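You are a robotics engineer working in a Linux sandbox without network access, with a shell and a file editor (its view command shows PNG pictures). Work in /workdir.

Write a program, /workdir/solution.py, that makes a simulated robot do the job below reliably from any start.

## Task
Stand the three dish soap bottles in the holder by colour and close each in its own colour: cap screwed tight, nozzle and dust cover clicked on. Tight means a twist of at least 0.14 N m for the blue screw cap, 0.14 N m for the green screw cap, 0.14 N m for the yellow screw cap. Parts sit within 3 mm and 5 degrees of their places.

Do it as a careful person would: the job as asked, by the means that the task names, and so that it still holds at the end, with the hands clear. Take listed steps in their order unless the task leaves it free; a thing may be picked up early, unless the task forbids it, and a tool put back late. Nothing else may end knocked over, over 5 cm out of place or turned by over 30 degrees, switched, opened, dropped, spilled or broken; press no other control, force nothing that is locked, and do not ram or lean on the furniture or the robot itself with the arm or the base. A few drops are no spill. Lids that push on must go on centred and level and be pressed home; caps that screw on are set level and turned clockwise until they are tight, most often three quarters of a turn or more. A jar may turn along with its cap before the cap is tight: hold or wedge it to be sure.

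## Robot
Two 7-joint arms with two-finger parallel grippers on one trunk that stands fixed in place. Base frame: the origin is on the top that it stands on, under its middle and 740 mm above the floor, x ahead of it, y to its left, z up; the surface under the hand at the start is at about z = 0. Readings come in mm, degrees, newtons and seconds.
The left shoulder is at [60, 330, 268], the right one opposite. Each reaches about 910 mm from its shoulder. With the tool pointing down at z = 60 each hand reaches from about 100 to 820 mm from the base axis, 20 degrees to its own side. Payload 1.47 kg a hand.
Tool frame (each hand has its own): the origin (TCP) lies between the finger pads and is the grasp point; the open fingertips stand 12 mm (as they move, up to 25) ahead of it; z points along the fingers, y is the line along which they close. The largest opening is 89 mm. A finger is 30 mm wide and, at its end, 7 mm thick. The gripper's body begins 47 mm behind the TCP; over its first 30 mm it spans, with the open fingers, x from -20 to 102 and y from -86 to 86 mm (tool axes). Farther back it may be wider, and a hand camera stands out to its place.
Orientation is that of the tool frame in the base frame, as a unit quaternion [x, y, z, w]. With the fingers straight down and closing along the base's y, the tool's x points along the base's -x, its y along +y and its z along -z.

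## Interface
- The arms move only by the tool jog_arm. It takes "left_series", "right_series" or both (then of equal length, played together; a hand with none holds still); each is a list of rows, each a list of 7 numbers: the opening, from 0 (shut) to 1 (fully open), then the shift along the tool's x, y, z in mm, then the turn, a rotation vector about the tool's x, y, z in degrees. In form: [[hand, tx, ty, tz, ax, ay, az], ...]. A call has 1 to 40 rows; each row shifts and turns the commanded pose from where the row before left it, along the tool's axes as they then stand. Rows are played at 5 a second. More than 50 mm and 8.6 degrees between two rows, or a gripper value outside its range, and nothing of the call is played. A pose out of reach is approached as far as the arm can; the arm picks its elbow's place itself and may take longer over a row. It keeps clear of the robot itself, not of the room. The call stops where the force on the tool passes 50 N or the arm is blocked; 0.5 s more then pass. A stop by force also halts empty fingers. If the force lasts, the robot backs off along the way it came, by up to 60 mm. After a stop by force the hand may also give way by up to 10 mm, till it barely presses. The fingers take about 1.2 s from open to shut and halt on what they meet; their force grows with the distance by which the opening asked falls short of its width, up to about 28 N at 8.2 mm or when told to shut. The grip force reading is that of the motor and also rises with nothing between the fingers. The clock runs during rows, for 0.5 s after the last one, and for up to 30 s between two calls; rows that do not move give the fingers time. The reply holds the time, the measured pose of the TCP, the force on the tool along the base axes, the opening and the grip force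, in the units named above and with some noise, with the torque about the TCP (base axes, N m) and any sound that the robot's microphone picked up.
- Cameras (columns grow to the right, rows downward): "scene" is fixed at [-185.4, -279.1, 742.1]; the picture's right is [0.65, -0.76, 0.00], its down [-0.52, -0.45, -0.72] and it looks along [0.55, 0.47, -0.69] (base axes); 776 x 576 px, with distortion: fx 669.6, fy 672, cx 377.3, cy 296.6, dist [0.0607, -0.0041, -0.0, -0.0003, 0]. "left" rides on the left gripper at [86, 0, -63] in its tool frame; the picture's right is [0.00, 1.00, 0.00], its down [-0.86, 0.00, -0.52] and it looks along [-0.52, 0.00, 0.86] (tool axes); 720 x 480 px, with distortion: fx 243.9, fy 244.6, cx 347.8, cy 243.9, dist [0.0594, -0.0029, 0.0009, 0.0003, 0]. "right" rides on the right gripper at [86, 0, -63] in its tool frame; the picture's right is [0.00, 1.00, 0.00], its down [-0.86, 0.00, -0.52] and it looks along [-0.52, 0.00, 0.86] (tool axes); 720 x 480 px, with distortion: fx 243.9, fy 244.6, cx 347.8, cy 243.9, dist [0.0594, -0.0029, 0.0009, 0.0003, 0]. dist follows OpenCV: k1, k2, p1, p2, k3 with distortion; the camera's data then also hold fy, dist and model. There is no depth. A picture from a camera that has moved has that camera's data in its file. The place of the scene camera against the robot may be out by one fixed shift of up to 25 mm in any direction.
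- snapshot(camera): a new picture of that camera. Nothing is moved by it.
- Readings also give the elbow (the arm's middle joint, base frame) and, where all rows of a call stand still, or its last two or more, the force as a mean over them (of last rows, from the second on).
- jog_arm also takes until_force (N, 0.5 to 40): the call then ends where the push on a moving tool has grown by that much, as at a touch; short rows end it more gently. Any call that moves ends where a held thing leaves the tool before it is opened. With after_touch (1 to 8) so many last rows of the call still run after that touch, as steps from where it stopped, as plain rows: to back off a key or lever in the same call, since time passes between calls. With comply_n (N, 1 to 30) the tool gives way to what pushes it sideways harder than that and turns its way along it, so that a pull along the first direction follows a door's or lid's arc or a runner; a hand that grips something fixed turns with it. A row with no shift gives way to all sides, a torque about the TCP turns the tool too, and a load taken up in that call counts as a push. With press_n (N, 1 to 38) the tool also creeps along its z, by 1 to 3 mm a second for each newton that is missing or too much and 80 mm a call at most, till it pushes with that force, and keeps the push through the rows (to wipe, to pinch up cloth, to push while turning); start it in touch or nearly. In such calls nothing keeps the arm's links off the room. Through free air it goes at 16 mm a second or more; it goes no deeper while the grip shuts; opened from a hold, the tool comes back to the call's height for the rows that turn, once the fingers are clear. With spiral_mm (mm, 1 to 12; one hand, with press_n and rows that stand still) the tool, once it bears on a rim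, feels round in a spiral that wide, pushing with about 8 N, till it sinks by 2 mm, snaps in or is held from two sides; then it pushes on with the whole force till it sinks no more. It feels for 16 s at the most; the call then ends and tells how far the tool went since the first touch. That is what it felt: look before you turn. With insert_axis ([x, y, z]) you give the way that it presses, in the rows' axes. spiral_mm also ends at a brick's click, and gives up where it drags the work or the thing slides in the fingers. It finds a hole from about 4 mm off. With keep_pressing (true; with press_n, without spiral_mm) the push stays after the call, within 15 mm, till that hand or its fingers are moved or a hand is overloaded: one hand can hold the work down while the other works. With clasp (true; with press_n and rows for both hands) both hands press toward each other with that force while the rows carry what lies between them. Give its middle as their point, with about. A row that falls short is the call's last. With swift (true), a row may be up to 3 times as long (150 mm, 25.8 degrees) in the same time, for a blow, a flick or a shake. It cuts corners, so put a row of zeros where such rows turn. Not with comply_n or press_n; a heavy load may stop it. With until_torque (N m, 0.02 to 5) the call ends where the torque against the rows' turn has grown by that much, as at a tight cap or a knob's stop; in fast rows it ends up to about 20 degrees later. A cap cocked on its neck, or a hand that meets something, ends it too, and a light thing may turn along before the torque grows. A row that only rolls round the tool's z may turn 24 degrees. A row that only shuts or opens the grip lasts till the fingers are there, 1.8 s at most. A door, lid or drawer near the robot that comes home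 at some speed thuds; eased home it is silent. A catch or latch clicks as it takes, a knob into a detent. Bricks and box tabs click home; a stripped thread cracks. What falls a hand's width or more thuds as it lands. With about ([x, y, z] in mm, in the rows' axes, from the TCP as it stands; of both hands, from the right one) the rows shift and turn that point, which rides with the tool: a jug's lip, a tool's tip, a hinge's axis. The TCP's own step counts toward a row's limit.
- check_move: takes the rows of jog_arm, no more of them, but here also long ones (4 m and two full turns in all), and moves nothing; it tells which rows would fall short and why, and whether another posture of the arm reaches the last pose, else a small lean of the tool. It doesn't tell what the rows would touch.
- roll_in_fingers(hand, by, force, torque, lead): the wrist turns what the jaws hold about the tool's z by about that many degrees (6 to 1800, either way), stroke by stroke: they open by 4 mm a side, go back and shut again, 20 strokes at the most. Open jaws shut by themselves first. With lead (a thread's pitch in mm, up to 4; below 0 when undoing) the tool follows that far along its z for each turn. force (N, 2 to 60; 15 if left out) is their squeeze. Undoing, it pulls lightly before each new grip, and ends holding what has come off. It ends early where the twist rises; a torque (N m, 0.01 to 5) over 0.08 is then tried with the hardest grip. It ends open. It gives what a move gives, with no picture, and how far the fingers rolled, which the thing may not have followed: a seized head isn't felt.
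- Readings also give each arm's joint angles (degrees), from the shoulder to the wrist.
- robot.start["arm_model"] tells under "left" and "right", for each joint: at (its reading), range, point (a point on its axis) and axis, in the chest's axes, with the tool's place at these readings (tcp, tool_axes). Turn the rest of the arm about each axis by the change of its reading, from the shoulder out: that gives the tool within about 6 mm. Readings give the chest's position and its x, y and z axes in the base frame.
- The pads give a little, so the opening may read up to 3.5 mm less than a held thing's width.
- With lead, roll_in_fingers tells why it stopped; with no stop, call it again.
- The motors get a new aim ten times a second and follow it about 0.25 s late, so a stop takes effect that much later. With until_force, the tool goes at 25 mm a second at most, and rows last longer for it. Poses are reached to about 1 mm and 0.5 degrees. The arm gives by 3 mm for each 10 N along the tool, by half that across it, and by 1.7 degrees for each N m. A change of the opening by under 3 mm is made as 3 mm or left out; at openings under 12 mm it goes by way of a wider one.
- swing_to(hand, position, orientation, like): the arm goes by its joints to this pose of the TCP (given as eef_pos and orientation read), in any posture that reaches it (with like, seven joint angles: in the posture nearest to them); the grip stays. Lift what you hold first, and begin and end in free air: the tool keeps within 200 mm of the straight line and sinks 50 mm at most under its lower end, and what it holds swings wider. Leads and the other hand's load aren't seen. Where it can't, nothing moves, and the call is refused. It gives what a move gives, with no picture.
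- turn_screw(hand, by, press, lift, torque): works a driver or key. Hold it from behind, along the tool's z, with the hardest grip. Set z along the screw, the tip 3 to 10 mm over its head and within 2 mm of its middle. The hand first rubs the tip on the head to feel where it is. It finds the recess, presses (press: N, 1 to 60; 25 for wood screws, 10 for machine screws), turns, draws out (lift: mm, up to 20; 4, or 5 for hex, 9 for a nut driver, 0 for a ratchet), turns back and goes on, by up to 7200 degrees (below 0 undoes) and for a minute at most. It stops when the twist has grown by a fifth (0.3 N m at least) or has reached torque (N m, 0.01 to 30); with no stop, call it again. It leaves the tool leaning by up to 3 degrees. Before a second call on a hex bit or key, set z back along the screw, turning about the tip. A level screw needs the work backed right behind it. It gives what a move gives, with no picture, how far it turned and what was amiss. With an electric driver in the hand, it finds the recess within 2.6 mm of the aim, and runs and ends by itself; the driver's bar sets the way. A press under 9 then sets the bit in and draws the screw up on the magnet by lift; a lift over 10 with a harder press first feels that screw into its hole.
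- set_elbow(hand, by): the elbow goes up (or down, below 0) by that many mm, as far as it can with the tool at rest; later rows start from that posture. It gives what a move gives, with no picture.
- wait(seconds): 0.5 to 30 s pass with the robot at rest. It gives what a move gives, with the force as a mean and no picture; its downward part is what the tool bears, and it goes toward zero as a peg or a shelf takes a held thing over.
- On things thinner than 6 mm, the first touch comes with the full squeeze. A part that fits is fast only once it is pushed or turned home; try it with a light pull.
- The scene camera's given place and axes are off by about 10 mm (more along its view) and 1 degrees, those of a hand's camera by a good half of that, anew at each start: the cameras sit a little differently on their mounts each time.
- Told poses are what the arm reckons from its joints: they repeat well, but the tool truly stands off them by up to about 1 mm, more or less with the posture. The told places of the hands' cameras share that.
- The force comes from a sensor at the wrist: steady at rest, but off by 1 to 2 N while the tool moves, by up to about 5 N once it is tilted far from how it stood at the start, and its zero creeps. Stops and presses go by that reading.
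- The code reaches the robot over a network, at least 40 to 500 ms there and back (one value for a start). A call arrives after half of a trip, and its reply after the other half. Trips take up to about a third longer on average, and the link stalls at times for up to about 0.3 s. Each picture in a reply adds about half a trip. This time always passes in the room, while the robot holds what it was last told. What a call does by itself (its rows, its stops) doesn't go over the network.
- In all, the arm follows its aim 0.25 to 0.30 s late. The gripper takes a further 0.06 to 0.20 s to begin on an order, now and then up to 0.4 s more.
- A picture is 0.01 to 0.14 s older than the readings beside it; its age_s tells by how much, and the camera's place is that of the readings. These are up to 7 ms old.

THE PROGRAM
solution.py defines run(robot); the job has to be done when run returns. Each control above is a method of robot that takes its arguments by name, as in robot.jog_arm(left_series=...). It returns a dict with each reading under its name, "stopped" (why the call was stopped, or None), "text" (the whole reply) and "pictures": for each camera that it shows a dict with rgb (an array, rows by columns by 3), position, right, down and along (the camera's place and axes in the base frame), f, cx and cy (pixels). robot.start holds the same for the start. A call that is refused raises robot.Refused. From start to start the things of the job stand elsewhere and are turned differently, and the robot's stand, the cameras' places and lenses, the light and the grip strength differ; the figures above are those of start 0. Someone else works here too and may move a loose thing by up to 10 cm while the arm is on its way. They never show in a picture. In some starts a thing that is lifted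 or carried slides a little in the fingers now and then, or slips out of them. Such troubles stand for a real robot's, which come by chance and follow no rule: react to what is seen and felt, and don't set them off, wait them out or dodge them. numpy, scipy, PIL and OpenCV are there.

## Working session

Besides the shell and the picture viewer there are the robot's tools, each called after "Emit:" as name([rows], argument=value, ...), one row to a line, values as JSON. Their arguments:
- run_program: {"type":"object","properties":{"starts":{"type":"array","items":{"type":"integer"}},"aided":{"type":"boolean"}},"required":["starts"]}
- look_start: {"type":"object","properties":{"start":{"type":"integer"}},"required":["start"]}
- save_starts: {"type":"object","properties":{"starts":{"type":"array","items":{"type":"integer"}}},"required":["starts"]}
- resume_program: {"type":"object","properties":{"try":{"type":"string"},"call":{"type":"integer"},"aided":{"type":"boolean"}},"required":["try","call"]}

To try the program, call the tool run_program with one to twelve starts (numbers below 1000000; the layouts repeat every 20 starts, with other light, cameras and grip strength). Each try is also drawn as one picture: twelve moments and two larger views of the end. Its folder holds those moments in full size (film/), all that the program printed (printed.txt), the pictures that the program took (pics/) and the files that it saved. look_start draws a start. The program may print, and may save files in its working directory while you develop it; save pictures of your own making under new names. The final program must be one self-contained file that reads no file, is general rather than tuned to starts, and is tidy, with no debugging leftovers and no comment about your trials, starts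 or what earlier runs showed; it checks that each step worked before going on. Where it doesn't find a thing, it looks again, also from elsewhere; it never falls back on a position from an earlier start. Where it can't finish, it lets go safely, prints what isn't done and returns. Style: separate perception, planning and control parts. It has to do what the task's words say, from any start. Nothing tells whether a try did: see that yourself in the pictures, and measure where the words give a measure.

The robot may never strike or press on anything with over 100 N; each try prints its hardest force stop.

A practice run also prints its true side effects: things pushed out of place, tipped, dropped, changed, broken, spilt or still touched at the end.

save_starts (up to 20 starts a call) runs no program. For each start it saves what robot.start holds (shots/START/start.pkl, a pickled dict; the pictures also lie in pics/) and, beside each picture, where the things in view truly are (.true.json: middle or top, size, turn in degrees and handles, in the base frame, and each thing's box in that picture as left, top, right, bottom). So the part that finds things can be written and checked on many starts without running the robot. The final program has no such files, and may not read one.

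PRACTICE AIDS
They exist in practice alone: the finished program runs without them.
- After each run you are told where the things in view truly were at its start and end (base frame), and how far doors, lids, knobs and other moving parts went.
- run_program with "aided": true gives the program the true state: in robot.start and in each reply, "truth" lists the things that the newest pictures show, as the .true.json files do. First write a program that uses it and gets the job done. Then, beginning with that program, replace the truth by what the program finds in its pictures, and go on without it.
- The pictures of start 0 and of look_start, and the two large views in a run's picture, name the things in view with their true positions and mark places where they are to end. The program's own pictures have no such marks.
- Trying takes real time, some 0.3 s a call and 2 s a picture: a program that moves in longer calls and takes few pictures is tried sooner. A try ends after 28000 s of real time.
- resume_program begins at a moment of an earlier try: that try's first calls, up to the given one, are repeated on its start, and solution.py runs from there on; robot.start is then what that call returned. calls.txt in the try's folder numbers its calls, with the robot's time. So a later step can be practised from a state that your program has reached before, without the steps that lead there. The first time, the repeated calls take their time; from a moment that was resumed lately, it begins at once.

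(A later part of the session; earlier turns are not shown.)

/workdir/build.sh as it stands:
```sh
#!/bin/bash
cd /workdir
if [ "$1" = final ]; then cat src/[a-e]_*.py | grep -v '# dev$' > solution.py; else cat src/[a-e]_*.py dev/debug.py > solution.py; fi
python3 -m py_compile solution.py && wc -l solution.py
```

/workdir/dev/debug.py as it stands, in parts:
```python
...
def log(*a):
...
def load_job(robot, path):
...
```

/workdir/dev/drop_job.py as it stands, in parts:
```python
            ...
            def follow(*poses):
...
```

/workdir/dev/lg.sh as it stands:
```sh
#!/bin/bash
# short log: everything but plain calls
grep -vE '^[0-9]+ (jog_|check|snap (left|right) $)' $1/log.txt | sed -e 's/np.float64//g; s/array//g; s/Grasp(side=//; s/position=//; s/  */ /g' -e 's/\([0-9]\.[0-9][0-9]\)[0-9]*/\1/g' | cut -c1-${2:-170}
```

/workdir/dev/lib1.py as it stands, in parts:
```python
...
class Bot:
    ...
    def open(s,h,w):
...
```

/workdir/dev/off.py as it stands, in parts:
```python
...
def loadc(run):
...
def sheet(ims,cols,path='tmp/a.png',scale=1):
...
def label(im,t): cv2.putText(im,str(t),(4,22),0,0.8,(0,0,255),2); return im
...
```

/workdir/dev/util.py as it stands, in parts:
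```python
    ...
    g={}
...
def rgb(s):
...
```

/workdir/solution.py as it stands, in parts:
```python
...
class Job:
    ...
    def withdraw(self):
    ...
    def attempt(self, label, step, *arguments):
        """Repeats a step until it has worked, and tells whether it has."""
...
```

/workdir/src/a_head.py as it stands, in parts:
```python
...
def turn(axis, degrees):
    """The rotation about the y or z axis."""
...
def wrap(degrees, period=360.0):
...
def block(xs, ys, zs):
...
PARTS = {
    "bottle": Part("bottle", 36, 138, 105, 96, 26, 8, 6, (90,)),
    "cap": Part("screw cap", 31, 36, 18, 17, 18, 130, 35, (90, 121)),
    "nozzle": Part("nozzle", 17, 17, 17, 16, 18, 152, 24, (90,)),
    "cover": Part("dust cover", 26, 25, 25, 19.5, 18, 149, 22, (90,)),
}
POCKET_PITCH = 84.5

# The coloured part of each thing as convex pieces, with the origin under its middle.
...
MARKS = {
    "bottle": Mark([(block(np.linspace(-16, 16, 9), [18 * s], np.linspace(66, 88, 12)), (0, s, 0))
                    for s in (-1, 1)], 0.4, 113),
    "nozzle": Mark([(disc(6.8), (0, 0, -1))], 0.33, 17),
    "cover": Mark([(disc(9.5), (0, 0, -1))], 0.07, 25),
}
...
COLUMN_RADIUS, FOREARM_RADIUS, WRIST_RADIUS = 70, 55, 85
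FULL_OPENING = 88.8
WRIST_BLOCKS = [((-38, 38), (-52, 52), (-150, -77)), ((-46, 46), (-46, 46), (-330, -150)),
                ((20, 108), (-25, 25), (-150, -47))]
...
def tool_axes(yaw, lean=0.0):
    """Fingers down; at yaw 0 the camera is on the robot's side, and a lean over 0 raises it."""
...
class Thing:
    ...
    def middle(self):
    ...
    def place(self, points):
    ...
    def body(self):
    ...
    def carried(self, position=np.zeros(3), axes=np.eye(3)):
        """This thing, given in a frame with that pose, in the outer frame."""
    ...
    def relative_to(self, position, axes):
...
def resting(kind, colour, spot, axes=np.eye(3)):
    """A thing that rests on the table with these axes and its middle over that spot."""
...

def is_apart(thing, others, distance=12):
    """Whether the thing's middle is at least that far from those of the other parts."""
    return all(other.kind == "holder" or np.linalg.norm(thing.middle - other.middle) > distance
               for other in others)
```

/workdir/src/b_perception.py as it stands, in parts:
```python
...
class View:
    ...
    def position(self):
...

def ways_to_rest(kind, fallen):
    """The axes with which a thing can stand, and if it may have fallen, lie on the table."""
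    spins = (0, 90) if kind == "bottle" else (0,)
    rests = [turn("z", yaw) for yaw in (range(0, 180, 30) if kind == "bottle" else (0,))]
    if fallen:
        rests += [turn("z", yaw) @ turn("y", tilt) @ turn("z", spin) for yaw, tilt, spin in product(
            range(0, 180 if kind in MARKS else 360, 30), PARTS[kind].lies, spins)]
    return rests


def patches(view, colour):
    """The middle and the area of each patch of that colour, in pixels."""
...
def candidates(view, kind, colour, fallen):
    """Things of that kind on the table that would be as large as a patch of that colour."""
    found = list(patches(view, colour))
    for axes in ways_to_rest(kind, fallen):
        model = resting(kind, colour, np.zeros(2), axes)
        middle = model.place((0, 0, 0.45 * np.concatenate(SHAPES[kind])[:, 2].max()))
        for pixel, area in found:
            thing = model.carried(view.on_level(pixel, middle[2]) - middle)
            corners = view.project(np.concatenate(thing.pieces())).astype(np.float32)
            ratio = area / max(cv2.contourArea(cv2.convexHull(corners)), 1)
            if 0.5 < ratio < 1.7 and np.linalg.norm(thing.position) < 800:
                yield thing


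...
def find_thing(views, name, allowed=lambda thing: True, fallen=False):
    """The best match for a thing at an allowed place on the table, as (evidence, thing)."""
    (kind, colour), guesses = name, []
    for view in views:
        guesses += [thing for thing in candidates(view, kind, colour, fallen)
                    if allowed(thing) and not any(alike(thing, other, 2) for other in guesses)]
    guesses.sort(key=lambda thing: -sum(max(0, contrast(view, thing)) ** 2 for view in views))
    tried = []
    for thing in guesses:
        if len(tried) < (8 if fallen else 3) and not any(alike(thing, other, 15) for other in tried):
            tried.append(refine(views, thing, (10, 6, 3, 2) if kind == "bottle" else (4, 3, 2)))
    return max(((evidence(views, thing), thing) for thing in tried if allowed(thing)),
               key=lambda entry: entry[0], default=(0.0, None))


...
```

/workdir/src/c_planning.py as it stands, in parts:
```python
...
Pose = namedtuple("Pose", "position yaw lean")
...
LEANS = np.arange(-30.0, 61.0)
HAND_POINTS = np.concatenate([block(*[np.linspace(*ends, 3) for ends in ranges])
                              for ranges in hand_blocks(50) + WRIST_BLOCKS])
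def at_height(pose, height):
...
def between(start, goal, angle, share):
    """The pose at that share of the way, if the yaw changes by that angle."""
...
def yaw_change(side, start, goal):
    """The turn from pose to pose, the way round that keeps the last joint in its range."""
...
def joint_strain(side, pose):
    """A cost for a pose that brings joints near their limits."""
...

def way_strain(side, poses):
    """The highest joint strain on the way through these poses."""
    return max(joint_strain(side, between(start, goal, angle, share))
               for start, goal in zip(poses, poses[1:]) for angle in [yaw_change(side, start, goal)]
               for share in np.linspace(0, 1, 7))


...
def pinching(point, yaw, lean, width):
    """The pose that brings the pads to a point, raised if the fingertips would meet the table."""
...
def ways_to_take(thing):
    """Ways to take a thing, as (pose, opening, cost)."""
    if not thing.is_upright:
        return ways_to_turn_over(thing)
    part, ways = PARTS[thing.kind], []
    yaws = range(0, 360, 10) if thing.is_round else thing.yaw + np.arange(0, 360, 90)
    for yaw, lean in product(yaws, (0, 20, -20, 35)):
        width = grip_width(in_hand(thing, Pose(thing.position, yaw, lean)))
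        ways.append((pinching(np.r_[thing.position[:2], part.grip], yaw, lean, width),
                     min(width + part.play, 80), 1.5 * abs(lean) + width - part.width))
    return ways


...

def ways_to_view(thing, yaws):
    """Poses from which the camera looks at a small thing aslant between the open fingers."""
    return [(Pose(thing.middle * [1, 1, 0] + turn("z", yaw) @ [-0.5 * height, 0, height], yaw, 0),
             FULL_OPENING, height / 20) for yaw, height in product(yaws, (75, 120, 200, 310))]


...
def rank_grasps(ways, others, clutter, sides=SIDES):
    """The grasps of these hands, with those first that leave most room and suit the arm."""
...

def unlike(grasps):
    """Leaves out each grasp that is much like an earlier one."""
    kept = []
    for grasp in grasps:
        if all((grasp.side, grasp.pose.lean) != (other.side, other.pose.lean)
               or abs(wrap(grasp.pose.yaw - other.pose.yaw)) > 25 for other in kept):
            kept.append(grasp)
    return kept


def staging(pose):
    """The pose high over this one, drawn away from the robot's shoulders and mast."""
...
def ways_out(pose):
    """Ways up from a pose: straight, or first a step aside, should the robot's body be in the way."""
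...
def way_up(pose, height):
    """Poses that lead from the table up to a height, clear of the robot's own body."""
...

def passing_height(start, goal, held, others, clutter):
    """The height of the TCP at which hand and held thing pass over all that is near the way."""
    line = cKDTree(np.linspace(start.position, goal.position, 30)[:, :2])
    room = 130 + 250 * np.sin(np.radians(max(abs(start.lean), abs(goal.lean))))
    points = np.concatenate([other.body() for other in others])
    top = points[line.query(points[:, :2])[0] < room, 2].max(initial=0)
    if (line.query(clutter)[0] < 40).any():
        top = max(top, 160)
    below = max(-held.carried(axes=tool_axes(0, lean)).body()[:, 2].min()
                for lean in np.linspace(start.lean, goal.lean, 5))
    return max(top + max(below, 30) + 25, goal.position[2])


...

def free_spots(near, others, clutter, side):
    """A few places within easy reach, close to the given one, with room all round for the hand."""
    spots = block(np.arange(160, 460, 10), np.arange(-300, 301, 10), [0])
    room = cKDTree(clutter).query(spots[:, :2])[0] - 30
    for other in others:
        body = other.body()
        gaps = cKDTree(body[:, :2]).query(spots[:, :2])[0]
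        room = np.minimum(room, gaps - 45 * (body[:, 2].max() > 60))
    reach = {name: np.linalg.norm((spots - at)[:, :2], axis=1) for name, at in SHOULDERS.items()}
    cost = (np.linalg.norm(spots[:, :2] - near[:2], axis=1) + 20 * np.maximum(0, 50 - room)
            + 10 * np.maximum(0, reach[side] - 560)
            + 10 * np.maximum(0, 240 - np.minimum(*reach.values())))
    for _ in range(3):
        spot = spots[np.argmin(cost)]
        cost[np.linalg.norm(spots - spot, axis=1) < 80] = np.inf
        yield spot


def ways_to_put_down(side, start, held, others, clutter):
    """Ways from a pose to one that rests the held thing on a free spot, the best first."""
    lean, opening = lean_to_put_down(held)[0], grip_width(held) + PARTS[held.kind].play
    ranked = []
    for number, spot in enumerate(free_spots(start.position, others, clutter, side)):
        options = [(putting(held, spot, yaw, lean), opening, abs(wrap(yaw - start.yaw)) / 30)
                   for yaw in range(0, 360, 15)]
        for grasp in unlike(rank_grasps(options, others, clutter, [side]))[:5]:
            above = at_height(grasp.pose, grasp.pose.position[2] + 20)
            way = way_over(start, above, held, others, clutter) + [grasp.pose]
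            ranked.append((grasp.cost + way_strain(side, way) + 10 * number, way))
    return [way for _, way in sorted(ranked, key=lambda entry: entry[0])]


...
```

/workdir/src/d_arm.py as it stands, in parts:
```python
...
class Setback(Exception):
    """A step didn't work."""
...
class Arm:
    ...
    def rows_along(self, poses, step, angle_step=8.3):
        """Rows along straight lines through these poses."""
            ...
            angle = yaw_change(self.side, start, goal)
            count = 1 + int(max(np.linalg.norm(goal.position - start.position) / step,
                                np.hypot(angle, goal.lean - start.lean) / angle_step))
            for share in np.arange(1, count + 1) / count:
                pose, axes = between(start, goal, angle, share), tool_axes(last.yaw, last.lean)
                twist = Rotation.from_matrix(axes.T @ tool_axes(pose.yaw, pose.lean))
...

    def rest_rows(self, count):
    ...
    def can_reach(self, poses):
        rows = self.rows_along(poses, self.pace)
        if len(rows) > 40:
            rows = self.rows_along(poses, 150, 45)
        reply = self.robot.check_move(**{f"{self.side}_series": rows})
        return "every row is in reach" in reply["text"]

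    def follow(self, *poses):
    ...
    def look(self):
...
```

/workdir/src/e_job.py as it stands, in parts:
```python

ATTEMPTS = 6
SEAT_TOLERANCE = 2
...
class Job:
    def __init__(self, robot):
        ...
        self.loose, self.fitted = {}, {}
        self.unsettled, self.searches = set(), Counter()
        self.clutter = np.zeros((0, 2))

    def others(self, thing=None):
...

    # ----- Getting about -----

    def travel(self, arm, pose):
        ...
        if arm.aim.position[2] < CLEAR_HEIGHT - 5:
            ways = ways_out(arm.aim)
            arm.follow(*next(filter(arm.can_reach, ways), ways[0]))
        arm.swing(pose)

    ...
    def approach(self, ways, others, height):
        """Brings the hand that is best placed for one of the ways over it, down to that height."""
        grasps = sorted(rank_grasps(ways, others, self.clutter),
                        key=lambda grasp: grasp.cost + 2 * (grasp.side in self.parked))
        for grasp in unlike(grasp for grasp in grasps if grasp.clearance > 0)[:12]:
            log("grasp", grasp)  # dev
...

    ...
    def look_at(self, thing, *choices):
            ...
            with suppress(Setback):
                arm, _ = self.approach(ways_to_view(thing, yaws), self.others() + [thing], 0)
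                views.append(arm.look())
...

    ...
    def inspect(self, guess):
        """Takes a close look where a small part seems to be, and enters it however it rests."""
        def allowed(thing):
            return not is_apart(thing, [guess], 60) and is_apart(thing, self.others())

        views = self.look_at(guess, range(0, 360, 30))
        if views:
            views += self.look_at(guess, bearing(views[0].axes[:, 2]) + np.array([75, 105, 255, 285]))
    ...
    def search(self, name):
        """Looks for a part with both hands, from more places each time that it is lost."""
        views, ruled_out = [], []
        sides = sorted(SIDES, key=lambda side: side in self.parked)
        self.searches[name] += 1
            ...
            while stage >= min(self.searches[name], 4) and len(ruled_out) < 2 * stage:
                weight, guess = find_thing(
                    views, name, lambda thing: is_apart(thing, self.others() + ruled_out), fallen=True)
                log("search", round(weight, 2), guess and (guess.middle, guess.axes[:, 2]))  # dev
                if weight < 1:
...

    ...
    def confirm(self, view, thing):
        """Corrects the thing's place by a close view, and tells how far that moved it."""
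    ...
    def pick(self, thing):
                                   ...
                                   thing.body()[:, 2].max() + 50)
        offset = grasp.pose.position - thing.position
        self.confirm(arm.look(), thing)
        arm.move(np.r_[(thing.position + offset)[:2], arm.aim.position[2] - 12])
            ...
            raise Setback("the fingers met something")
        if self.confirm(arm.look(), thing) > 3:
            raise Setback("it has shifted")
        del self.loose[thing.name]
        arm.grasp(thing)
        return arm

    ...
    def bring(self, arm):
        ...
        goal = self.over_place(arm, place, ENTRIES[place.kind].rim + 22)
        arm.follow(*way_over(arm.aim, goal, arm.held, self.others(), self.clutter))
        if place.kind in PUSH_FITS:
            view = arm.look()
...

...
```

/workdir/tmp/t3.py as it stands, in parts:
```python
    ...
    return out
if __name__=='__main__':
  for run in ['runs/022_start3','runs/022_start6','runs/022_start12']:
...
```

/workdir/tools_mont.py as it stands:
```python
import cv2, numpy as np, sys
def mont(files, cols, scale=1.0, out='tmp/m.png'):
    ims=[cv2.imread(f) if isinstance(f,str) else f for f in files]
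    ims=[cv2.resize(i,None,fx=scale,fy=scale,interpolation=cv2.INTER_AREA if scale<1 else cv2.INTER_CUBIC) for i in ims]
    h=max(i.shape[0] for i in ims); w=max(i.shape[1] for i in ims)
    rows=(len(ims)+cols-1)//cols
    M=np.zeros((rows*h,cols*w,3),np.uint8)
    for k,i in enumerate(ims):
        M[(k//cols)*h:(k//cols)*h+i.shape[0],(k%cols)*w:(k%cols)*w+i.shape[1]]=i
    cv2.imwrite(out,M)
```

```bash
cd /workdir; grep -B4 "the fingers met" runs/024_start16/log.txt runs/024_start4/log.txt | grep -E "until_force|snap" | cut -c1-330 | head -14; grep -n -B1 -E "confirm (cap blue|nozzle green) sight 1.00 share 0.(52|3)" runs/024_start16/log.txt | cut -c1-120 | head; grep -n -B1 "confirm bottle yellow sight 0.8" runs/024_start15/log.txt | cut -c1-100 | head -4
```

```text
runs/024_start16/log.txt-304 snap right [('green screw cap', [340.0, 0.0, 148.0], 0)]
runs/024_start16/log.txt-306 jog_ r 631.9 {'until_force': 5} [266.0, 192.3, 55.7] yaw-129.9 F [0.3, -0.2, -0.6] Tz 0.03 w 48.4 0.0 q [67, 30, 2, 106, -1, 44, 19] ['stopped in row 6 (right hand): the force on the tool changed by as much as was asked']
runs/024_start16/log.txt-326 snap left 
runs/024_start16/log.txt-328 jog_ l 670.0 {'until_force': 5} [266.1, 192.9, 57.1] yaw160.0 F [0.7, -1.0, 0.7] Tz 0.02 w 48.7 0.0 q [31, -24, 3, 173, 2, 31, 12] ['stopped in row 6 (left hand): the force on the tool changed by as much as was asked']
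runs/024_start16/log.txt-346 snap left 
runs/024_start16/log.txt-348 jog_ l 699.2 {'until_force': 5} [266.7, 193.5, 56.8] yaw160.0 F [0.2, -0.4, 1.0] Tz 0.03 w 48.7 0.2 q [31, -24, 3, 173, 2, 31, 12] ['stopped in row 6 (left hand): the force on the tool changed by as much as was asked']
runs/024_start16/log.txt-366 snap left 
runs/024_start16/log.txt-368 jog_ l 728.6 {'until_force': 5} [266.8, 193.0, 56.8] yaw160.0 F [0.7, -0.4, 1.8] Tz 0.01 w 48.7 0.6 q [31, -24, 3, 173, 2, 31, 12] ['stopped in row 6 (left hand): the force on the tool changed by as much as was asked']
runs/024_start16/log.txt-386 snap left 
runs/024_start16/log.txt-388 jog_ l 758.5 {'until_force': 5} [265.7, 193.4, 57.6] yaw160.0 F [0.5, -0.2, 0.6] Tz 0.04 w 48.7 0.0 q [31, -24, 3, 173, 2, 32, 12] ['stopped in row 5 (left hand): the force on the tool changed by as much as was asked']
runs/024_start16/log.txt-406 snap left 
runs/024_start16/log.txt-408 jog_ l 787.6 {'until_force': 5} [266.3, 193.8, 58.0] yaw160.0 F [0.3, -0.9, 0.9] Tz 0.04 w 48.7 0.0 q [31, -24, 3, 173, 2, 31, 12] ['stopped in row 5 (left hand): the force on the tool changed by as much as was asked']
runs/024_start4/log.txt-444 snap left [('green dish soap bottle', [389.0, 50.0, 77.0], 0), ('green screw cap', [389.0, 50.0, 148.0], 0), ('green nozzle', [389.0, 50.0, 161.0], 0)]
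runs/024_start4/log.txt-446 jog_ l 909.8 {'until_force': 5} [325.8, 11.9, 37.1] yaw-0.1 F [0.1, 0.3, 0.7] Tz 0.0 w 34.7 0.0 q [48, 10, 2, 141, -1, 29, -129] ['stopped in row 6 (left hand): the force on the tool changed by as much as was asked']
259-182 snap left 
260:confirm cap blue sight 1.00 share 0.52 [255.2 231.5  13.6] [1.6 2.5 0. ] turned 8.3
--
322-233 snap left 
323:confirm cap blue sight 1.00 share 0.52 [255.5 231.7  13.6] [1.3 2.2 0. ] turned 7.7
--
633-464 snap left 
634:confirm nozzle green sight 1.00 share 0.37 [225.1 167.6   8.5] [-1.1 -0.2  0. ] turned 1.6
--
697-514 snap left 
160-107 snap left 
161:confirm bottle yellow sight 0.87 share 0.59 [217.  353.4  28.1] [-0.2  7.3  0. ] turned 7.8
--
196-134 snap left 
```

```bash
cd /workdir; cat > tmp/v2.py <<'E'
import sys; sys.path.insert(0,'/workdir/dev')
from off import *
ims=[]
for a in sys.argv[1:]:
    run,ns_=a.split(':'); V,T=loadc('runs/'+run); ns_=[int(x) for x in ns_.split(',')]
    ims+=[label(np.ascontiguousarray(v.rgb[...,::-1]),run+' %d'%v.n) for v in V if v.n in ns_]
sheet(ims,2)
E
python3 tmp/v2.py 024_start4:444 024_start16:182,464 024_start15:107; grep -n -B9 -A3 "^446 " runs/024_start4/log.txt | cut -c1-260
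```

```text
596-grasp Grasp(side='left', pose=Pose(position=array([324.5,  13.4,  28.7]), yaw=0, lean=0), opening=np.float64(35.0), clearance=np.float64(9.079786678009754), cost=np.float64(11.712700741502482))
597-439 check l ['every row is in reach']
598-440 jog_ l 902.0  [391.6, 51.0, 340.4] yaw90.0 F [-0.2, 0.6, 0.8] Tz 0.0 w 0.0 23.1 q [54, -9, -12, 108, -2, 81, -48] 
599-441 swin l 904.5 {'position': [324.4815544220488, 13.376403616837496, 340.0]} [324.4, 13.1, 340.5] yaw-0.1 F [-0.1, 0.4, 0.8] Tz 0.0 w 0.0 22.9 q [49, -13, 1, 112, 0, 81, -130] 
600-442 check l ['every row is in reach']
601-443 jog_ l 906.8  [324.5, 13.7, 67.5] yaw-0.0 F [0.3, 0.1, 1.0] Tz -0.01 w 34.7 0.1 q [48, 6, 2, 140, 0, 34, -130] 
602-444 snap left [('green dish soap bottle', [389.0, 50.0, 77.0], 0), ('green screw cap', [389.0, 50.0, 148.0], 0), ('green nozzle', [389.0, 50.0, 161.0], 0)]
603-confirm nozzle yellow sight 1.00 share 0.88 [324.5  13.4   8.5] [ 0.8 -0.9  0. ] turned 0.0
604-445 jog_ l 908.0  [325.1, 12.2, 55.0] yaw-0.1 F [-0.3, 0.7, 0.8] Tz 0.0 w 34.7 0.0 q [48, 8, 2, 140, 0, 32, -130] 
605:446 jog_ l 909.8 {'until_force': 5} [325.8, 11.9, 37.1] yaw-0.1 F [0.1, 0.3, 0.7] Tz 0.0 w 34.7 0.0 q [48, 10, 2, 141, -1, 29, -129] ['stopped in row 6 (left hand): the force on the tool changed by as much as was asked']
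606-SETBACK yellow nozzle the fingers met something
607-===== yellow nozzle
608-grasp Grasp(side='left', pose=Pose(position=array([292.8,  -6.3,  75. ]), yaw=30, lean=0), opening=88.8, clearance=np.float64(23.86808124871949), cost=np.float64(4.8373258937385))
```

View /workdir/tmp/a.png

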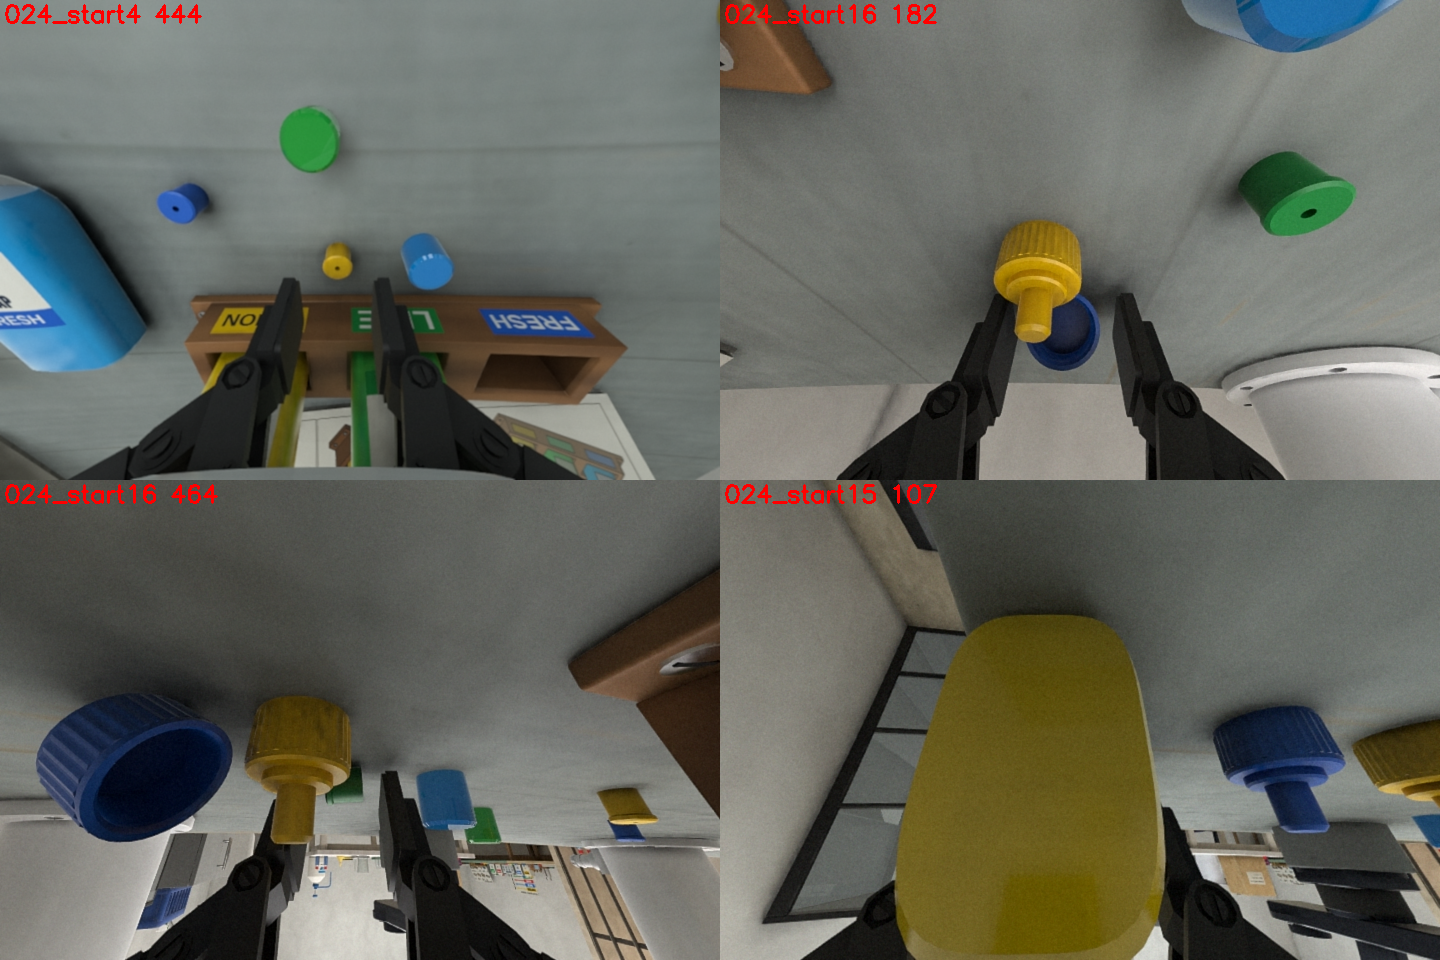

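```bash
cd /workdir; cp -r src tmp/src_before_low; cat > tmp/ed1.py <<'E'
import re
def sub(path, old, new, count=1):
    s = open(path).read()
    assert s.count(old) >= 1, (path, old)
    assert count != 1 or s.count(old) == 1, ("many", path, old)
    open(path, "w").write(s.replace(old, new))
A,B,C,D,E = ["src/%s.py" % n for n in ("a_head","b_perception","c_planning","d_arm","e_job")]
if __name__ == "__main__":
    sub(A, "WRIST_BLOCKS = [((-38, 38), (-52, 52), (-150, -77)), ((-46, 46), (-46, 46), (-330, -150)),",
           "WRIST_BLOCKS = [((-49, 49), (-52, 52), (-150, -77)), ((-46, 46), (-46, 46), (-330, -150)),")
    sub(A, "POCKET_PITCH = 84.5\n", "POCKET_PITCH, HOLDER_HEIGHT = 84.5, 40\n")
    sub(A, '''def is_apart(thing, others''', '''def is_supported(thing, holder):
    """Whether the thing is on the holder if it is over that, and on the table if it isn't."""
    over = (np.abs(thing.relative_to(holder.position, holder.axes).middle[:2]) < (30, 125)).all()
    return over == (thing.body()[:, 2].min() > 4)


def is_apart(thing, others''')
    sub(B, '''def ways_to_rest(kind, fallen):
    """The axes with which a thing can stand, and if it may have fallen, lie on the table."""
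    spins = (0, 90) if kind == "bottle" else (0,)
    rests = [turn("z", yaw) for yaw in (range(0, 180, 30) if kind == "bottle" else (0,))]
    if fallen:
        rests += [turn("z", yaw) @ turn("y", tilt) @ turn("z", spin) for yaw, tilt, spin in product(
            range(0, 180 if kind in MARKS else 360, 30), PARTS[kind].lies, spins)]
    return rests
''', '''def ways_to_rest(kind, colour, fallen):
    """A thing standing on the table, and if it may have fallen, lying or raised on the holder."""
    attitudes = [turn("z", yaw) for yaw in (range(0, 180, 30) if kind == "bottle" else (0,))]
    if not fallen:
        return [Thing(kind, colour, np.zeros(3), axes) for axes in attitudes]
    pocketed = [Thing(kind, colour, (0, 0, PARTS["bottle"].seat), axes) for axes in attitudes]
    attitudes += [turn("z", yaw) @ turn("y", tilt) @ turn("z", spin) for yaw, tilt, spin in product(
        range(0, 180 if kind in MARKS else 360, 30), PARTS[kind].lies,
        (0, 90) if kind == "bottle" else (0,))]
    return pocketed + [resting(kind, colour, np.zeros(2), axes).carried((0, 0, level))
                       for axes, level in product(attitudes, (0, HOLDER_HEIGHT))]
''')
    sub(B, '''    """Things of that kind on the table that would be as large as a patch of that colour."""
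    found = list(patches(view, colour))
    for axes in ways_to_rest(kind, fallen):
        model = resting(kind, colour, np.zeros(2), axes)
''', '''    """Things of that kind at rest that would be as large as a patch of that colour."""
    found = list(patches(view, colour))
    for model in ways_to_rest(kind, colour, fallen):
''')
    sub(B, "at an allowed place on the table, as", "at an allowed place, as")
    sub(C, '''def way_strain(side, poses):
    """The highest joint strain on the way through these poses."""
    return max(joint_strain(side, between(start, goal, angle, share))
               for start, goal in zip(poses, poses[1:]) for angle in [yaw_change(side, start, goal)]
               for share in np.linspace(0, 1, 7))
''', '''def along(side, way, count):
    """So many poses on each leg of a way."""
    for start, goal in zip(way, way[1:]):
        angle = yaw_change(side, start, goal)
        yield from (between(start, goal, angle, share) for share in np.linspace(0, 1, count))


def way_strain(side, way):
    return max(joint_strain(side, pose) for pose in along(side, way, 7))
''')
    sub(C, "pinching(np.r_[thing.position[:2], part.grip], yaw, lean, width)", "pinching(thing.place((0, 0, part.grip)), yaw, lean, width)")
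    sub(C, '''def ways_to_view(thing, yaws):
    """Poses from which the camera looks at a small thing aslant between the open fingers."""
    return [(Pose(thing.middle * [1, 1, 0] + turn("z", yaw) @ [-0.5 * height, 0, height], yaw, 0),
             FULL_OPENING, height / 20) for yaw, height in product(yaws, (75, 120, 200, 310))]
''', '''def ways_to_view(thing, yaws, others):
    """Poses from which the camera looks aslant at a small thing; those cost least that show it whole."""
    solid, ways = cKDTree(np.concatenate([other.body() for other in others])), []
    for yaw, height in product(yaws, (65, 110, 190, 280)):
        pose = Pose(thing.middle + turn("z", yaw) @ [-5 - height / 2, 0, height], yaw, 0)
        eye = pose.position + tool_axes(yaw) @ CAMERA_OFFSET
        gap = solid.query(np.linspace(thing.middle, eye, 40)[3:])[0].min()
        ways.append((pose, FULL_OPENING, height / 20 + max(0, PARTS[thing.kind].width / 2 + 6 - gap)))
    return ways
''')
    sub(A, "FULL_OPENING = 88.8\n", "FULL_OPENING, CAMERA_OFFSET = 88.8, (86, 0, -63)\n")
    sub(C, '''def unlike(grasps):
    """Leaves out each grasp that is much like an earlier one."""
    kept = []
    for grasp in grasps:
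        if all((grasp.side, grasp.pose.lean) != (other.side, other.pose.lean)
               or abs(wrap(grasp.pose.yaw - other.pose.yaw)) > 25 for other in kept):
            kept.append(grasp)
    return kept
''', '''def resembles(grasp, other):
    return (grasp.pose.lean == other.pose.lean and abs(wrap(grasp.pose.yaw - other.pose.yaw)) < 25
            and np.linalg.norm(grasp.pose.position - other.pose.position) < 20)


def unlike(grasps):
    """Leaves out each grasp that is much like an earlier one of the same hand."""
    kept = []
    for grasp in grasps:
        if not any(grasp.side == other.side and resembles(grasp, other) for other in kept):
            kept.append(grasp)
    return kept
''')
    s = open(C).read()
    i, j = s.index("def passing_height("), s.index("def free_spots(")
    s = s[:i] + '''def relief(others, clutter):
    """A function that tells how high things stand at or close beside given points."""
    def cells(points):
        return tuple(np.clip(np.rint(points[:, :2] / 4).astype(int) + 250, 0, 499).T)

    solid = np.concatenate([other.body() for other in others]
                           + [np.c_[clutter, np.full(len(clutter), 160)]])
    heights = np.zeros((500, 500), np.float32)
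    np.maximum.at(heights, cells(solid), solid[:, 2])
    heights = cv2.dilate(heights, cv2.getStructuringElement(cv2.MORPH_ELLIPSE, (9, 9)))
    return lambda points: heights[cells(points)]


def way_over(side, start, goal, held, heights, lane):
    """A way to a goal by a lane that far in front of it, just high enough to pass over everything."""
    first, corner = staging(start), goal._replace(position=goal.position - [lane, 0, 0])
    entry = first._replace(position=np.minimum(first.position, [corner.position[0], 1e3, 1e3]))
    route, points = [first, staging(entry), corner, goal], np.r_[held.body(), HAND_POINTS]
    swept = np.concatenate([at_height(pose, 0).position + points @ tool_axes(pose.yaw, pose.lean).T
                            for pose in along(side, route, 30)])
    way = way_up(start, max(np.max(heights(swept) - swept[:, 2]) + 20, goal.position[2]))
    return way + [at_height(pose, way[-1].position[2]) for pose in route[1:]] + [goal]


def ways_to_holder(side, start, goal, held, others, clutter):
    """Ways to a goal over the holder; the first is the one that stays lowest and in the open."""
    def cost(way):
        places = np.array([pose.position for pose in along(side, way, 20)])
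        steps = np.linalg.norm(np.diff(places, axis=0), axis=1)
        return (places[:, 2].max() + steps @ (5 + heights(places[1:])) / 100
                + way_strain(side, way))

    heights = relief(others, clutter)
    return sorted((way_over(side, start, goal, held, heights, lane) for lane in (0, 85)), key=cost)


''' + s[j:]
    open(C, "w").write(s)
    sub(C, "    ranked = []\n    for number, spot", "    heights, ranked = relief(others, clutter), []\n    for number, spot")
    sub(C, "way = way_over(start, above, held, others, clutter) + [grasp.pose]", "way = way_over(side, start, above, held, heights, 0) + [grasp.pose]")
    sub(C, "HAND_POINTS = np.concatenate([block(*[np.linspace(*ends, 3) for ends in ranges])", "HAND_POINTS = np.concatenate([block(*[np.linspace(*ends, 4) for ends in ranges])")
    # arm: legs without length make no rows
    sub(D, '''            count = 1 + int(max(np.linalg.norm(goal.position - start.position) / step,
                                np.hypot(angle, goal.lean - start.lean) / angle_step))
            for share in np.arange(1, count + 1) / count:
''', '''            count = np.ceil(max(np.linalg.norm(goal.position - start.position) / step,
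                                np.hypot(angle, goal.lean - start.lean) / angle_step))
            for share in np.arange(1, count + 1) / max(count, 1):
''')
    sub(D, '''        rows = self.rows_along(poses, self.pace)
        if len(rows) > 40:
            rows = self.rows_along(poses, 150, 45)
        reply = self.robot.check_move(**{f"{self.side}_series": rows})
        return "every row is in reach" in reply["text"]
''', '''        rows = self.rows_along(poses, self.pace) + self.rest_rows(1)
        if len(rows) > 40:
            rows = self.rows_along(poses, 150, 45)
        reply = self.robot.check_move(**{f"{self.side}_series": rows})
        return "every row is in reach" in reply["text"]

    def follow_first(self, ways):
        """Goes the first of these ways that is in reach."""
        self.follow(*next(filter(self.can_reach, ways), ways[0]))
''')
    sub(E, '''            ways = ways_out(arm.aim)
            arm.follow(*next(filter(arm.can_reach, ways), ways[0]))
''', '''            arm.follow_first(ways_out(arm.aim))
''')
    sub(E, "        arm.follow(*way_over(arm.aim, goal, arm.held, self.others(), self.clutter))\n",
           "        arm.follow_first(ways_to_holder(arm.side, arm.aim, goal, arm.held, self.others(),\n                                        self.clutter))\n")
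    sub(E, "ATTEMPTS = 6", "ATTEMPTS = 8")
    sub(E, "        self.unsettled, self.searches = set(), Counter()\n", "        self.unsettled, self.searches, self.failed_grasps = set(), Counter(), []\n")
    sub(E, '''        grasps = sorted(rank_grasps(ways, others, self.clutter),
                        key=lambda grasp: grasp.cost + 2 * (grasp.side in self.parked))
''', '''        def cost(grasp):
            failures = sum(resembles(grasp, failed) for failed in self.failed_grasps)
            return grasp.cost + 2 * (grasp.side in self.parked) + 25 * failures

        grasps = sorted(rank_grasps(ways, others, self.clutter), key=cost)
''')
    sub(E, "self.approach(ways_to_view(thing, yaws), self.others() + [thing], 0)", "self.approach(ways_to_view(thing, yaws, self.others()),\n                                       self.others() + [thing], 0)")
    sub(E, '''    # ----- Getting about -----
''', '''    def has_room(self, thing):
        return is_supported(thing, self.holders["left"]) and is_apart(thing, self.others())

    # ----- Getting about -----
''')
    sub(E, "return not is_apart(thing, [guess], 60) and is_apart(thing, self.others())", "return not is_apart(thing, [guess], 60) and self.has_room(thing)")
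    sub(E, '''        views, ruled_out = [], []
        sides''', '''        def allowed(thing):
            return is_apart(thing, ruled_out) and self.has_room(thing)

        views, ruled_out = [], []
        sides''')
    sub(E, '''                weight, guess = find_thing(
                    views, name, lambda thing: is_apart(thing, self.others() + ruled_out), fallen=True)
''', '''                weight, guess = find_thing(views, name, allowed, fallen=True)
''')
    sub(E, '''        offset = grasp.pose.position - thing.position
''', '''        self.failed_grasps.append(grasp)
        offset = grasp.pose.position - thing.position
''')
    sub(E, '''        if self.confirm(arm.look(), thing) > 3:
            raise Setback("it has shifted")
        del self.loose[thing.name]
        arm.grasp(thing)
''', '''        if thing.is_upright and grasp.pose.lean == 0 and self.confirm(arm.look(), thing) > 3:
            raise Setback("it has shifted")
        del self.loose[thing.name]
        arm.grasp(thing)
        self.failed_grasps.clear()
''')
E
python3 tmp/ed1.py && ./build.sh; cat dev/lay_job.py | head -40; cat dev/util.py
```

```text
1602 solution.py
def look_round(job,arm,spot):
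    top=max([o.body()[:,2].max() for o in job.others() if np.linalg.norm(o.position[:2]-spot[:2])<170]+[0])
    z=max(90,top+50); b=bearing(arm.shoulder,spot)
    job.travel(arm,Pose(np.r_[spot[:2],340],b+180,0)); arm.set_opening(88)
    for d in (0,100,-100):
        y=b+180+d; p=Pose(np.r_[spot[:2],z]+turn('z',y)@[-15,0,0],y,0)
        arm.follow(p); arm.look()
    log("LOOKED",SPY.n,spot)
def forced(job,thing,want):
    global ways_to_take
    old=ways_to_take
    def w(t):
        if t.is_upright:
            pt=np.r_[t.position[:2],min(PARTS[t.kind].grip,80)]
            ys=range(0,360,15) if t.is_round else t.yaw+np.array([90,270])
            wd=PARTS[t.kind].width if t.is_round else 56
            return [(pinching(pt,y,-30,wd),min(80,wd+20),0) for y in ys]
        return [x for x in old(t) if x[0].lean==-30 and abs(wrap(x[0].yaw-bearing((0,0),t.axes[:,2])))<5]
    ways_to_take=w
    try: return job.pick(thing)
    finally: ways_to_take=old
def run(robot):
    job=Job(robot); job.survey()
    for c in COLOURS: job.install('bottle',c) if c!='yellow' else None
    r=int(job.holders['left'].position[1]>25)
    for k,(kind,colour) in enumerate(list(product(('cover','nozzle','cap'),COLOURS))+[('bottle','yellow')]):
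        log("=====",kind,colour); save_job(job)
        try:
            job.recover()
            arm=forced(job,job.locate((kind,colour)),0); job.put_down(arm,lean=60)
            t=job.loose[kind,colour]; log("laid",t.middle,t.axes[:,2]); look_round(job,arm,t.middle)
            if kind in('cover','nozzle') and (k+r)%2:
                tt=SPY.truth[colour+' '+PARTS[kind].name]; t=job.loose[kind,colour]=resting(kind,colour,np.array(tt['centre']),t.axes)
                arm=forced(job,t,0); job.put_down(arm,lean=60)
                t=job.loose[kind,colour]; log("laid",t.middle,t.axes[:,2]); look_round(job,arm,t.middle)
        except Setback as e: log("SETBACK",e)
    job.recover()
    for side in SIDES:
        for l in LOOKOUTS: job.look_out(side,l)
    log("TRUTH",[(n,t['centre'],t['tilt'],t['yaw']) for n,t in SPY.truth.items()])
import pickle, glob, os, cv2, numpy as np, re, json
def ns(*files):
    g={}
    for f in files: exec(compile(open(f).read(),f,'exec'),g)
    return g
def snaps(run,cam='*'):
    out=[]
    for f in sorted(glob.glob(f'{run}/snap_*_{cam}.pkl')):
        s=pickle.load(open(f,'rb')); n,c=re.search(r'snap_(\d+)_(\w+)\.pkl',f).groups(); s['n']=int(n); s['cam']=c; out.append(s)
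    pics={c:sorted(p for p in glob.glob(f'{run}/pics/*_{c}.png') if not os.path.basename(p).startswith('000')) for c in ('left','right','scene')}
    for c in pics:
        for s,p in zip([s for s in out if s['cam']==c],sorted(pics[c],key=lambda p:int(os.path.basename(p).split('_')[0]))): s['file']=p
    return out
def rgb(s):
    p=dict(s['pic']); p['rgb']=cv2.imread(s['file'])[...,::-1].copy(); return p
```

```bash
cd /workdir; for r in 4 10 15 16; do echo "-- $r"; grep -B2 -A1 "slipped out" runs/024_start$r/log.txt | grep -E "^[0-9]+ |SETBACK" | cut -c1-70 | paste - - | head -8; done; head -3 runs/024_start10/calls.txt; sed -n 50,56p runs/024_start10/calls.txt | cut -c1-100; ls runs/024_start15/job*
```

```text
-- 4
53 jog_ r 114.3  [408.7, -148.0, 172.0] yaw-92.8 F [0.2, 0.2, -0.2] Tz	SETBACK blue bottle it slipped out of the fingers
253 jog_ l 472.6  [419.6, 355.6, 205.4] yaw-162.9 F [-0.6, 0.1, 0.8] T	SETBACK yellow bottle it slipped out of the fingers
319 jog_ l 590.8  [243.0, -195.9, 156.6] yaw110.1 F [0.1, -0.1, 1.2] T	SETBACK green screw cap it slipped out of the fingers
378 jog_ l 748.4  [350.3, 146.1, 220.5] yaw126.5 F [-0.1, 0.2, 0.9] Tz	SETBACK yellow screw cap it slipped out of the fingers
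494 jog_ l 983.4  [325.4, 12.3, 201.5] yaw0.2 F [-0.4, 0.2, 0.5] Tz 0.	SETBACK yellow nozzle it slipped out of the fingers
553 jog_ r 1091.0  [253.5, 3.6, 135.1] yaw-130.1 F [0.5, -0.1, -0.3] T	SETBACK green dust cover it slipped out of the fingers
-- 10
52 jog_ r 123.4  [340.1, -131.8, 270.2] yaw-177.0 F [-0.2, 0.1, -0.1] 	SETBACK blue bottle it slipped out of the fingers
234 jog_ l 484.7  [340.9, 241.4, 269.5] yaw-116.7 F [-0.8, -0.1, -0.1]	SETBACK green bottle it slipped out of the fingers
270 jog_ l 556.2  [340.0, 90.9, 278.1] yaw113.0 F [-1.0, 0.0, -0.2] Tz	SETBACK yellow bottle it slipped out of the fingers
336 jog_ r 735.0  [204.0, 169.2, 155.5] yaw-119.7 F [-0.5, 0.1, -0.1] 	SETBACK green nozzle it slipped out of the fingers
413 jog_ r 878.3  [183.6, -20.1, 158.0] yaw-129.8 F [-0.9, -0.1, -0.3]	SETBACK green dust cover it slipped out of the fingers
-- 15
91 jog_ l 189.4  [291.6, 364.4, 277.7] yaw-162.4 F [0.2, -0.2, -0.4] T	SETBACK yellow bottle it slipped out of the fingers
302 jog_ l 652.2  [160.2, -59.4, 158.9] yaw80.0 F [0.2, 0.1, -0.1] Tz 	SETBACK blue dust cover it slipped out of the fingers
423 jog_ r 858.3  [209.6, -15.1, 208.3] yaw-130.1 F [0.0, -0.1, -0.1] 	SETBACK green dust cover it slipped out of the fingers
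-- 16
73 jog_ l 165.2  [339.5, 162.5, 278.0] yaw117.9 F [-0.1, -0.7, -0.5] T	SETBACK green bottle it slipped out of the fingers
142 jog_ l 299.6  [290.0, 261.3, 156.8] yaw-160.2 F [0.2, -0.4, -0.5] 	SETBACK blue screw cap it slipped out of the fingers
422 jog_ r 819.1  [251.5, 117.7, 220.5] yaw-90.0 F [0.1, 0.2, -0.1] Tz	SETBACK green nozzle it slipped out of the fingers
1 0.2 s check_move
2 1.8 s jog_arm
3 4.8 s swing_to
50 117.9 s snapshot
51 120.1 s jog_arm
52 123.4 s jog_arm
53 123.6 s check_move
54 125.4 s jog_arm
55 127.5 s swing_to
56 130.7 s jog_arm
runs/024_start15/job_000.pkl
runs/024_start15/job_041.pkl
runs/024_start15/job_059.pkl
runs/024_start15/job_079.pkl
runs/024_start15/job_091.pkl
runs/024_start15/job_107.pkl
runs/024_start15/job_134.pkl
runs/024_start15/job_140.pkl
runs/024_start15/job_174.pkl
runs/024_start15/job_180.pkl
runs/024_start15/job_212.pkl
runs/024_start15/job_230.pkl
runs/024_start15/job_253.pkl
runs/024_start15/job_276.pkl
runs/024_start15/job_302.pkl
runs/024_start15/job_411.pkl
runs/024_start15/job_423.pkl
runs/024_start15/job_465.pkl
```

```bash
cd /workdir; cat > dev/resume_job.py <<'E'


# resume from the job state saved at this call of an earlier run, and do the step begun there
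import glob, re
def run(robot):
    t = robot.start["t"]; found = []
    for path in glob.glob("/workdir/runs/*/job_*.pkl"):
        d, n = path.rsplit("/", 1)[0], int(path[-7:-4])
        try: lines = open(d + "/log.txt").read().split("\n")
        except OSError: continue
        k = max([i for i, l in enumerate(lines) if re.match(r"%d (jog_|swin|roll) " % n, l)] or [-1])
        if k >= 0 and abs(float(lines[k].split()[3]) - t) < 0.06:
            found.append((path, next(l for l in lines[k:] if l.startswith("====="))[6:]))
    path, label = sorted(found)[-1]; log("resumed", found)
    job = load_job(robot, path); colour, name = label.split(" ", 1)
    kind = next(k for k in PARTS if PARTS[k].name == name)
    job.attempt(label, job.install, (kind, colour))
    job.withdraw()
E
cat > dev/mk.sh <<'E'
#!/bin/bash
cd /workdir; cat src/[a-e]_*.py "$@" dev/debug.py > solution.py; python3 -m py_compile solution.py
E
chmod +x dev/mk.sh; dev/mk.sh dev/resume_job.py
```

```text
(no output)
```

Emit:
resume_program(try="024_start4", call=53, aided=true)

```text
start 4: the program ran to its end; ended at 225 s after 61 calls; force stops 0; side effects: none; picture: runs/025_start4/film.png
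truly, at the start (base frame, mm): blue dish soap bottle middle [429.0, -148.0, 69.0], turned -94.0 degrees; green dish soap bottle middle [312.0, 287.0, 69.0], turned -88.0 degrees; yellow dish soap bottle middle [419.0, 355.0, 69.0], turned 16.0 degrees; blue screw cap middle [186.0, 284.0, 18.0], turned 6.0 degrees; blue nozzle middle [287.0, -67.0, 9.0], turned 145.0 degrees; blue dust cover middle [322.0, 67.0, 13.0], turned -161.0 degrees; green screw cap middle [330.0, -167.0, 18.0], turned 24.0 degrees; green nozzle middle [201.0, 44.0, 9.0], turned -110.0 degrees; green dust cover middle [254.0, 3.0, 13.0], turned 31.0 degrees; yellow screw cap middle [333.0, 215.0, 18.0], turned 174.0 degrees; yellow nozzle middle [325.0, 13.0, 9.0], turned 15.0 degrees; yellow dust cover middle [208.0, 170.0, 13.0], turned 160.0 degrees; leaflet middle [595.0, 54.0, 133.0], turned -80.0 degrees; pump barrel middle [410.0, -285.0, 42.0], turned -90.0 degrees; ball cage middle [320.0, -285.0, 9.0], turned -90.0 degrees; gasket middle [387.0, -375.0, 19.0], turned -90.0 degrees
truly, at the end (base frame, mm): blue dish soap bottle middle [390.0, 135.0, 77.0], turned 90.0 degrees; green dish soap bottle middle [312.0, 287.0, 69.0], turned -88.0 degrees; yellow dish soap bottle middle [419.0, 355.0, 69.0], turned 16.0 degrees; blue screw cap middle [186.0, 284.0, 18.0], turned 6.0 degrees; blue nozzle middle [287.0, -67.0, 9.0], turned 145.0 degrees; blue dust cover middle [322.0, 67.0, 13.0], turned -161.0 degrees; green screw cap middle [227.0, -196.0, 18.0], turned 17.0 degrees; green nozzle middle [201.0, 44.0, 9.0], turned -110.0 degrees; green dust cover middle [254.0, 3.0, 13.0], turned 31.0 degrees; yellow screw cap middle [333.0, 215.0, 18.0], turned 174.0 degrees;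 yellow nozzle middle [325.0, 13.0, 9.0], turned 15.0 degrees; yellow dust cover middle [208.0, 170.0, 13.0], turned 160.0 degrees; piston middle [410.0, -610.0, 38.0], turned -90.0 degrees; leaflet middle [619.0, -540.0, 133.0], turned -90.0 degrees; gasket middle [387.0, -375.0, 19.0], turned -90.0 degrees; valve ball middle [325.0, -375.0, 19.0], turned -90.0 degrees
```

```bash
cd /workdir; dev/lg.sh runs/025_start4 200 | grep -vE "^[0-9]+ swin" | head -50; grep -A12 "^put" runs/025_start4/log.txt | cut -c1-220
```

```text
resumed [('/workdir/runs/024_start4/job_053.pkl', 'blue bottle')]
===== blue bottle
search 2.67 (([ 351.1, -154.5, 18. ]), ([1. , 0.1, 0. ]))
marks [0. 0. 0.]
marks [100. 100. 100.]
located ('bottle', 'blue') [ 324.2 -156.7 18. ] tilt 90 dir -175 true ([322.0, -157.0, 18.0], 90, -85.0)
grasp 'left', pose=Pose(([ 308.6, -158. , 28.9]), yaw=(4.69), lean=-30), opening=80, clearance=(14.27), cost=(23.98))
confirm bottle blue sight 1.00 share 1.00 [ 324.2 -156.7 18. ] [ 2.4 -1.6 0. ] turned 0.2
held [-68.2 0. 51.5] 56.27 56.0
put 0 Pose(([ 275.2, -131.1, 85.3]), yaw=60, lean=(59.0)) strain 1
27 snap left [('blue dish soap bottle', [271.0, -139.0, 69.0], 0)]
search 5.35 (([ 271.7, -138.1, 69. ]), ([0., 0., 1.]))
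located ('bottle', 'blue') [ 271.7 -138.1 69. ] tilt 0 dir 0 true ([271.0, -139.0, 69.0], 0, -30.0)
grasp 'right', pose=Pose(([ 271.7, -138.1, 108. ]), yaw=(150.65), lean=0), opening=(62.0), clearance=(73.36), cost=(1.31))
confirm bottle blue sight 1.00 share 1.00 [ 271.7 -138.1 69. ] [-0.5 -1. 0. ] turned 0.4
confirm bottle blue sight 1.00 share 1.00 [ 271.7 -138.1 69. ] [-0.7 -1.6 0. ] turned 0.4
held [ -0. 0. 107.1] 36.27 36.1
tap bottle [0. 0.] depth 31.8 off [ 0.8 -0. ]
top bottle blue 0.7
real time 164 cpu 8
put 0 Pose(position=array([ 275.2, -131.1,   85.3]), yaw=60, lean=np.float64(59.0)) strain 1
20 jog_ l 153.7  [275.0, -130.7, 104.7] yaw60.0 F [-0.5, 0.2, -2.3] Tz 0.07 w 56.0 27.5 q [34, 18, 14, 130, 83, 52, -141] 
21 jog_ l 157.1 {'until_force': 4} [275.4, -131.3, 83.1] yaw60.0 F [-0.3, -0.1, -0.2] Tz 0.07 w 56.0 27.7 q [33, 21, 14, 130, 84, 51, -144] ['stopped in row 14 (left hand): the force on the tool changed by as much as was
22 jog_ l 158.5  [275.4, -131.3, 83.0] yaw60.0 F [-0.2, 0.2, 0.0] Tz 0.04 w 74.5 0.1 q [33, 21, 14, 130, 84, 51, -144] 
23 check l ['every row is in reach']
24 jog_ l 160.8  [275.0, -129.9, 340.5] yaw60.1 F [-0.1, 0.3, -0.1] Tz 0.03 w 74.5 0.0 q [30, -8, 13, 123, 67, 67, -107] 
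25 swin l 164.0 {'position': [380.0, 230.0, 340.0]} [380.2, 230.3, 340.5] yaw179.9 F [0.0, 0.3, 0.3] Tz 0.0 w 74.5 0.0 q [17, -28, 0, 125, 0, 83, 17] 
26 jog_ l 165.4  [380.0, 230.4, 340.5] yaw-180.0 F [-0.1, 0.2, 0.0] Tz -0.01 w 88.5 0.0 q [17, -28, 0, 125, 0, 83, 17] 
27 snap left [('blue dish soap bottle', [271.0, -139.0, 69.0], 0)]
28 swin l 167.0 {'position': [230.0, 110.0, 340.0]} [229.0, 110.1, 339.6] yaw-180.0 F [-0.2, 0.1, -0.2] Tz 0.0 w 88.5 0.1 q [53, -39, 0, 132, 0, 87, 53] 
29 snap left 
30 swin l 171.6 {'position': [300.0, 90.0, 340.0]} [299.5, 89.8, 340.0] yaw-0.0 F [0.0, 0.3, 0.0] Tz 0.0 w 88.5 0.0 q [46, -27, -1, 124, 0, 83, -135] 
31 snap left 
```

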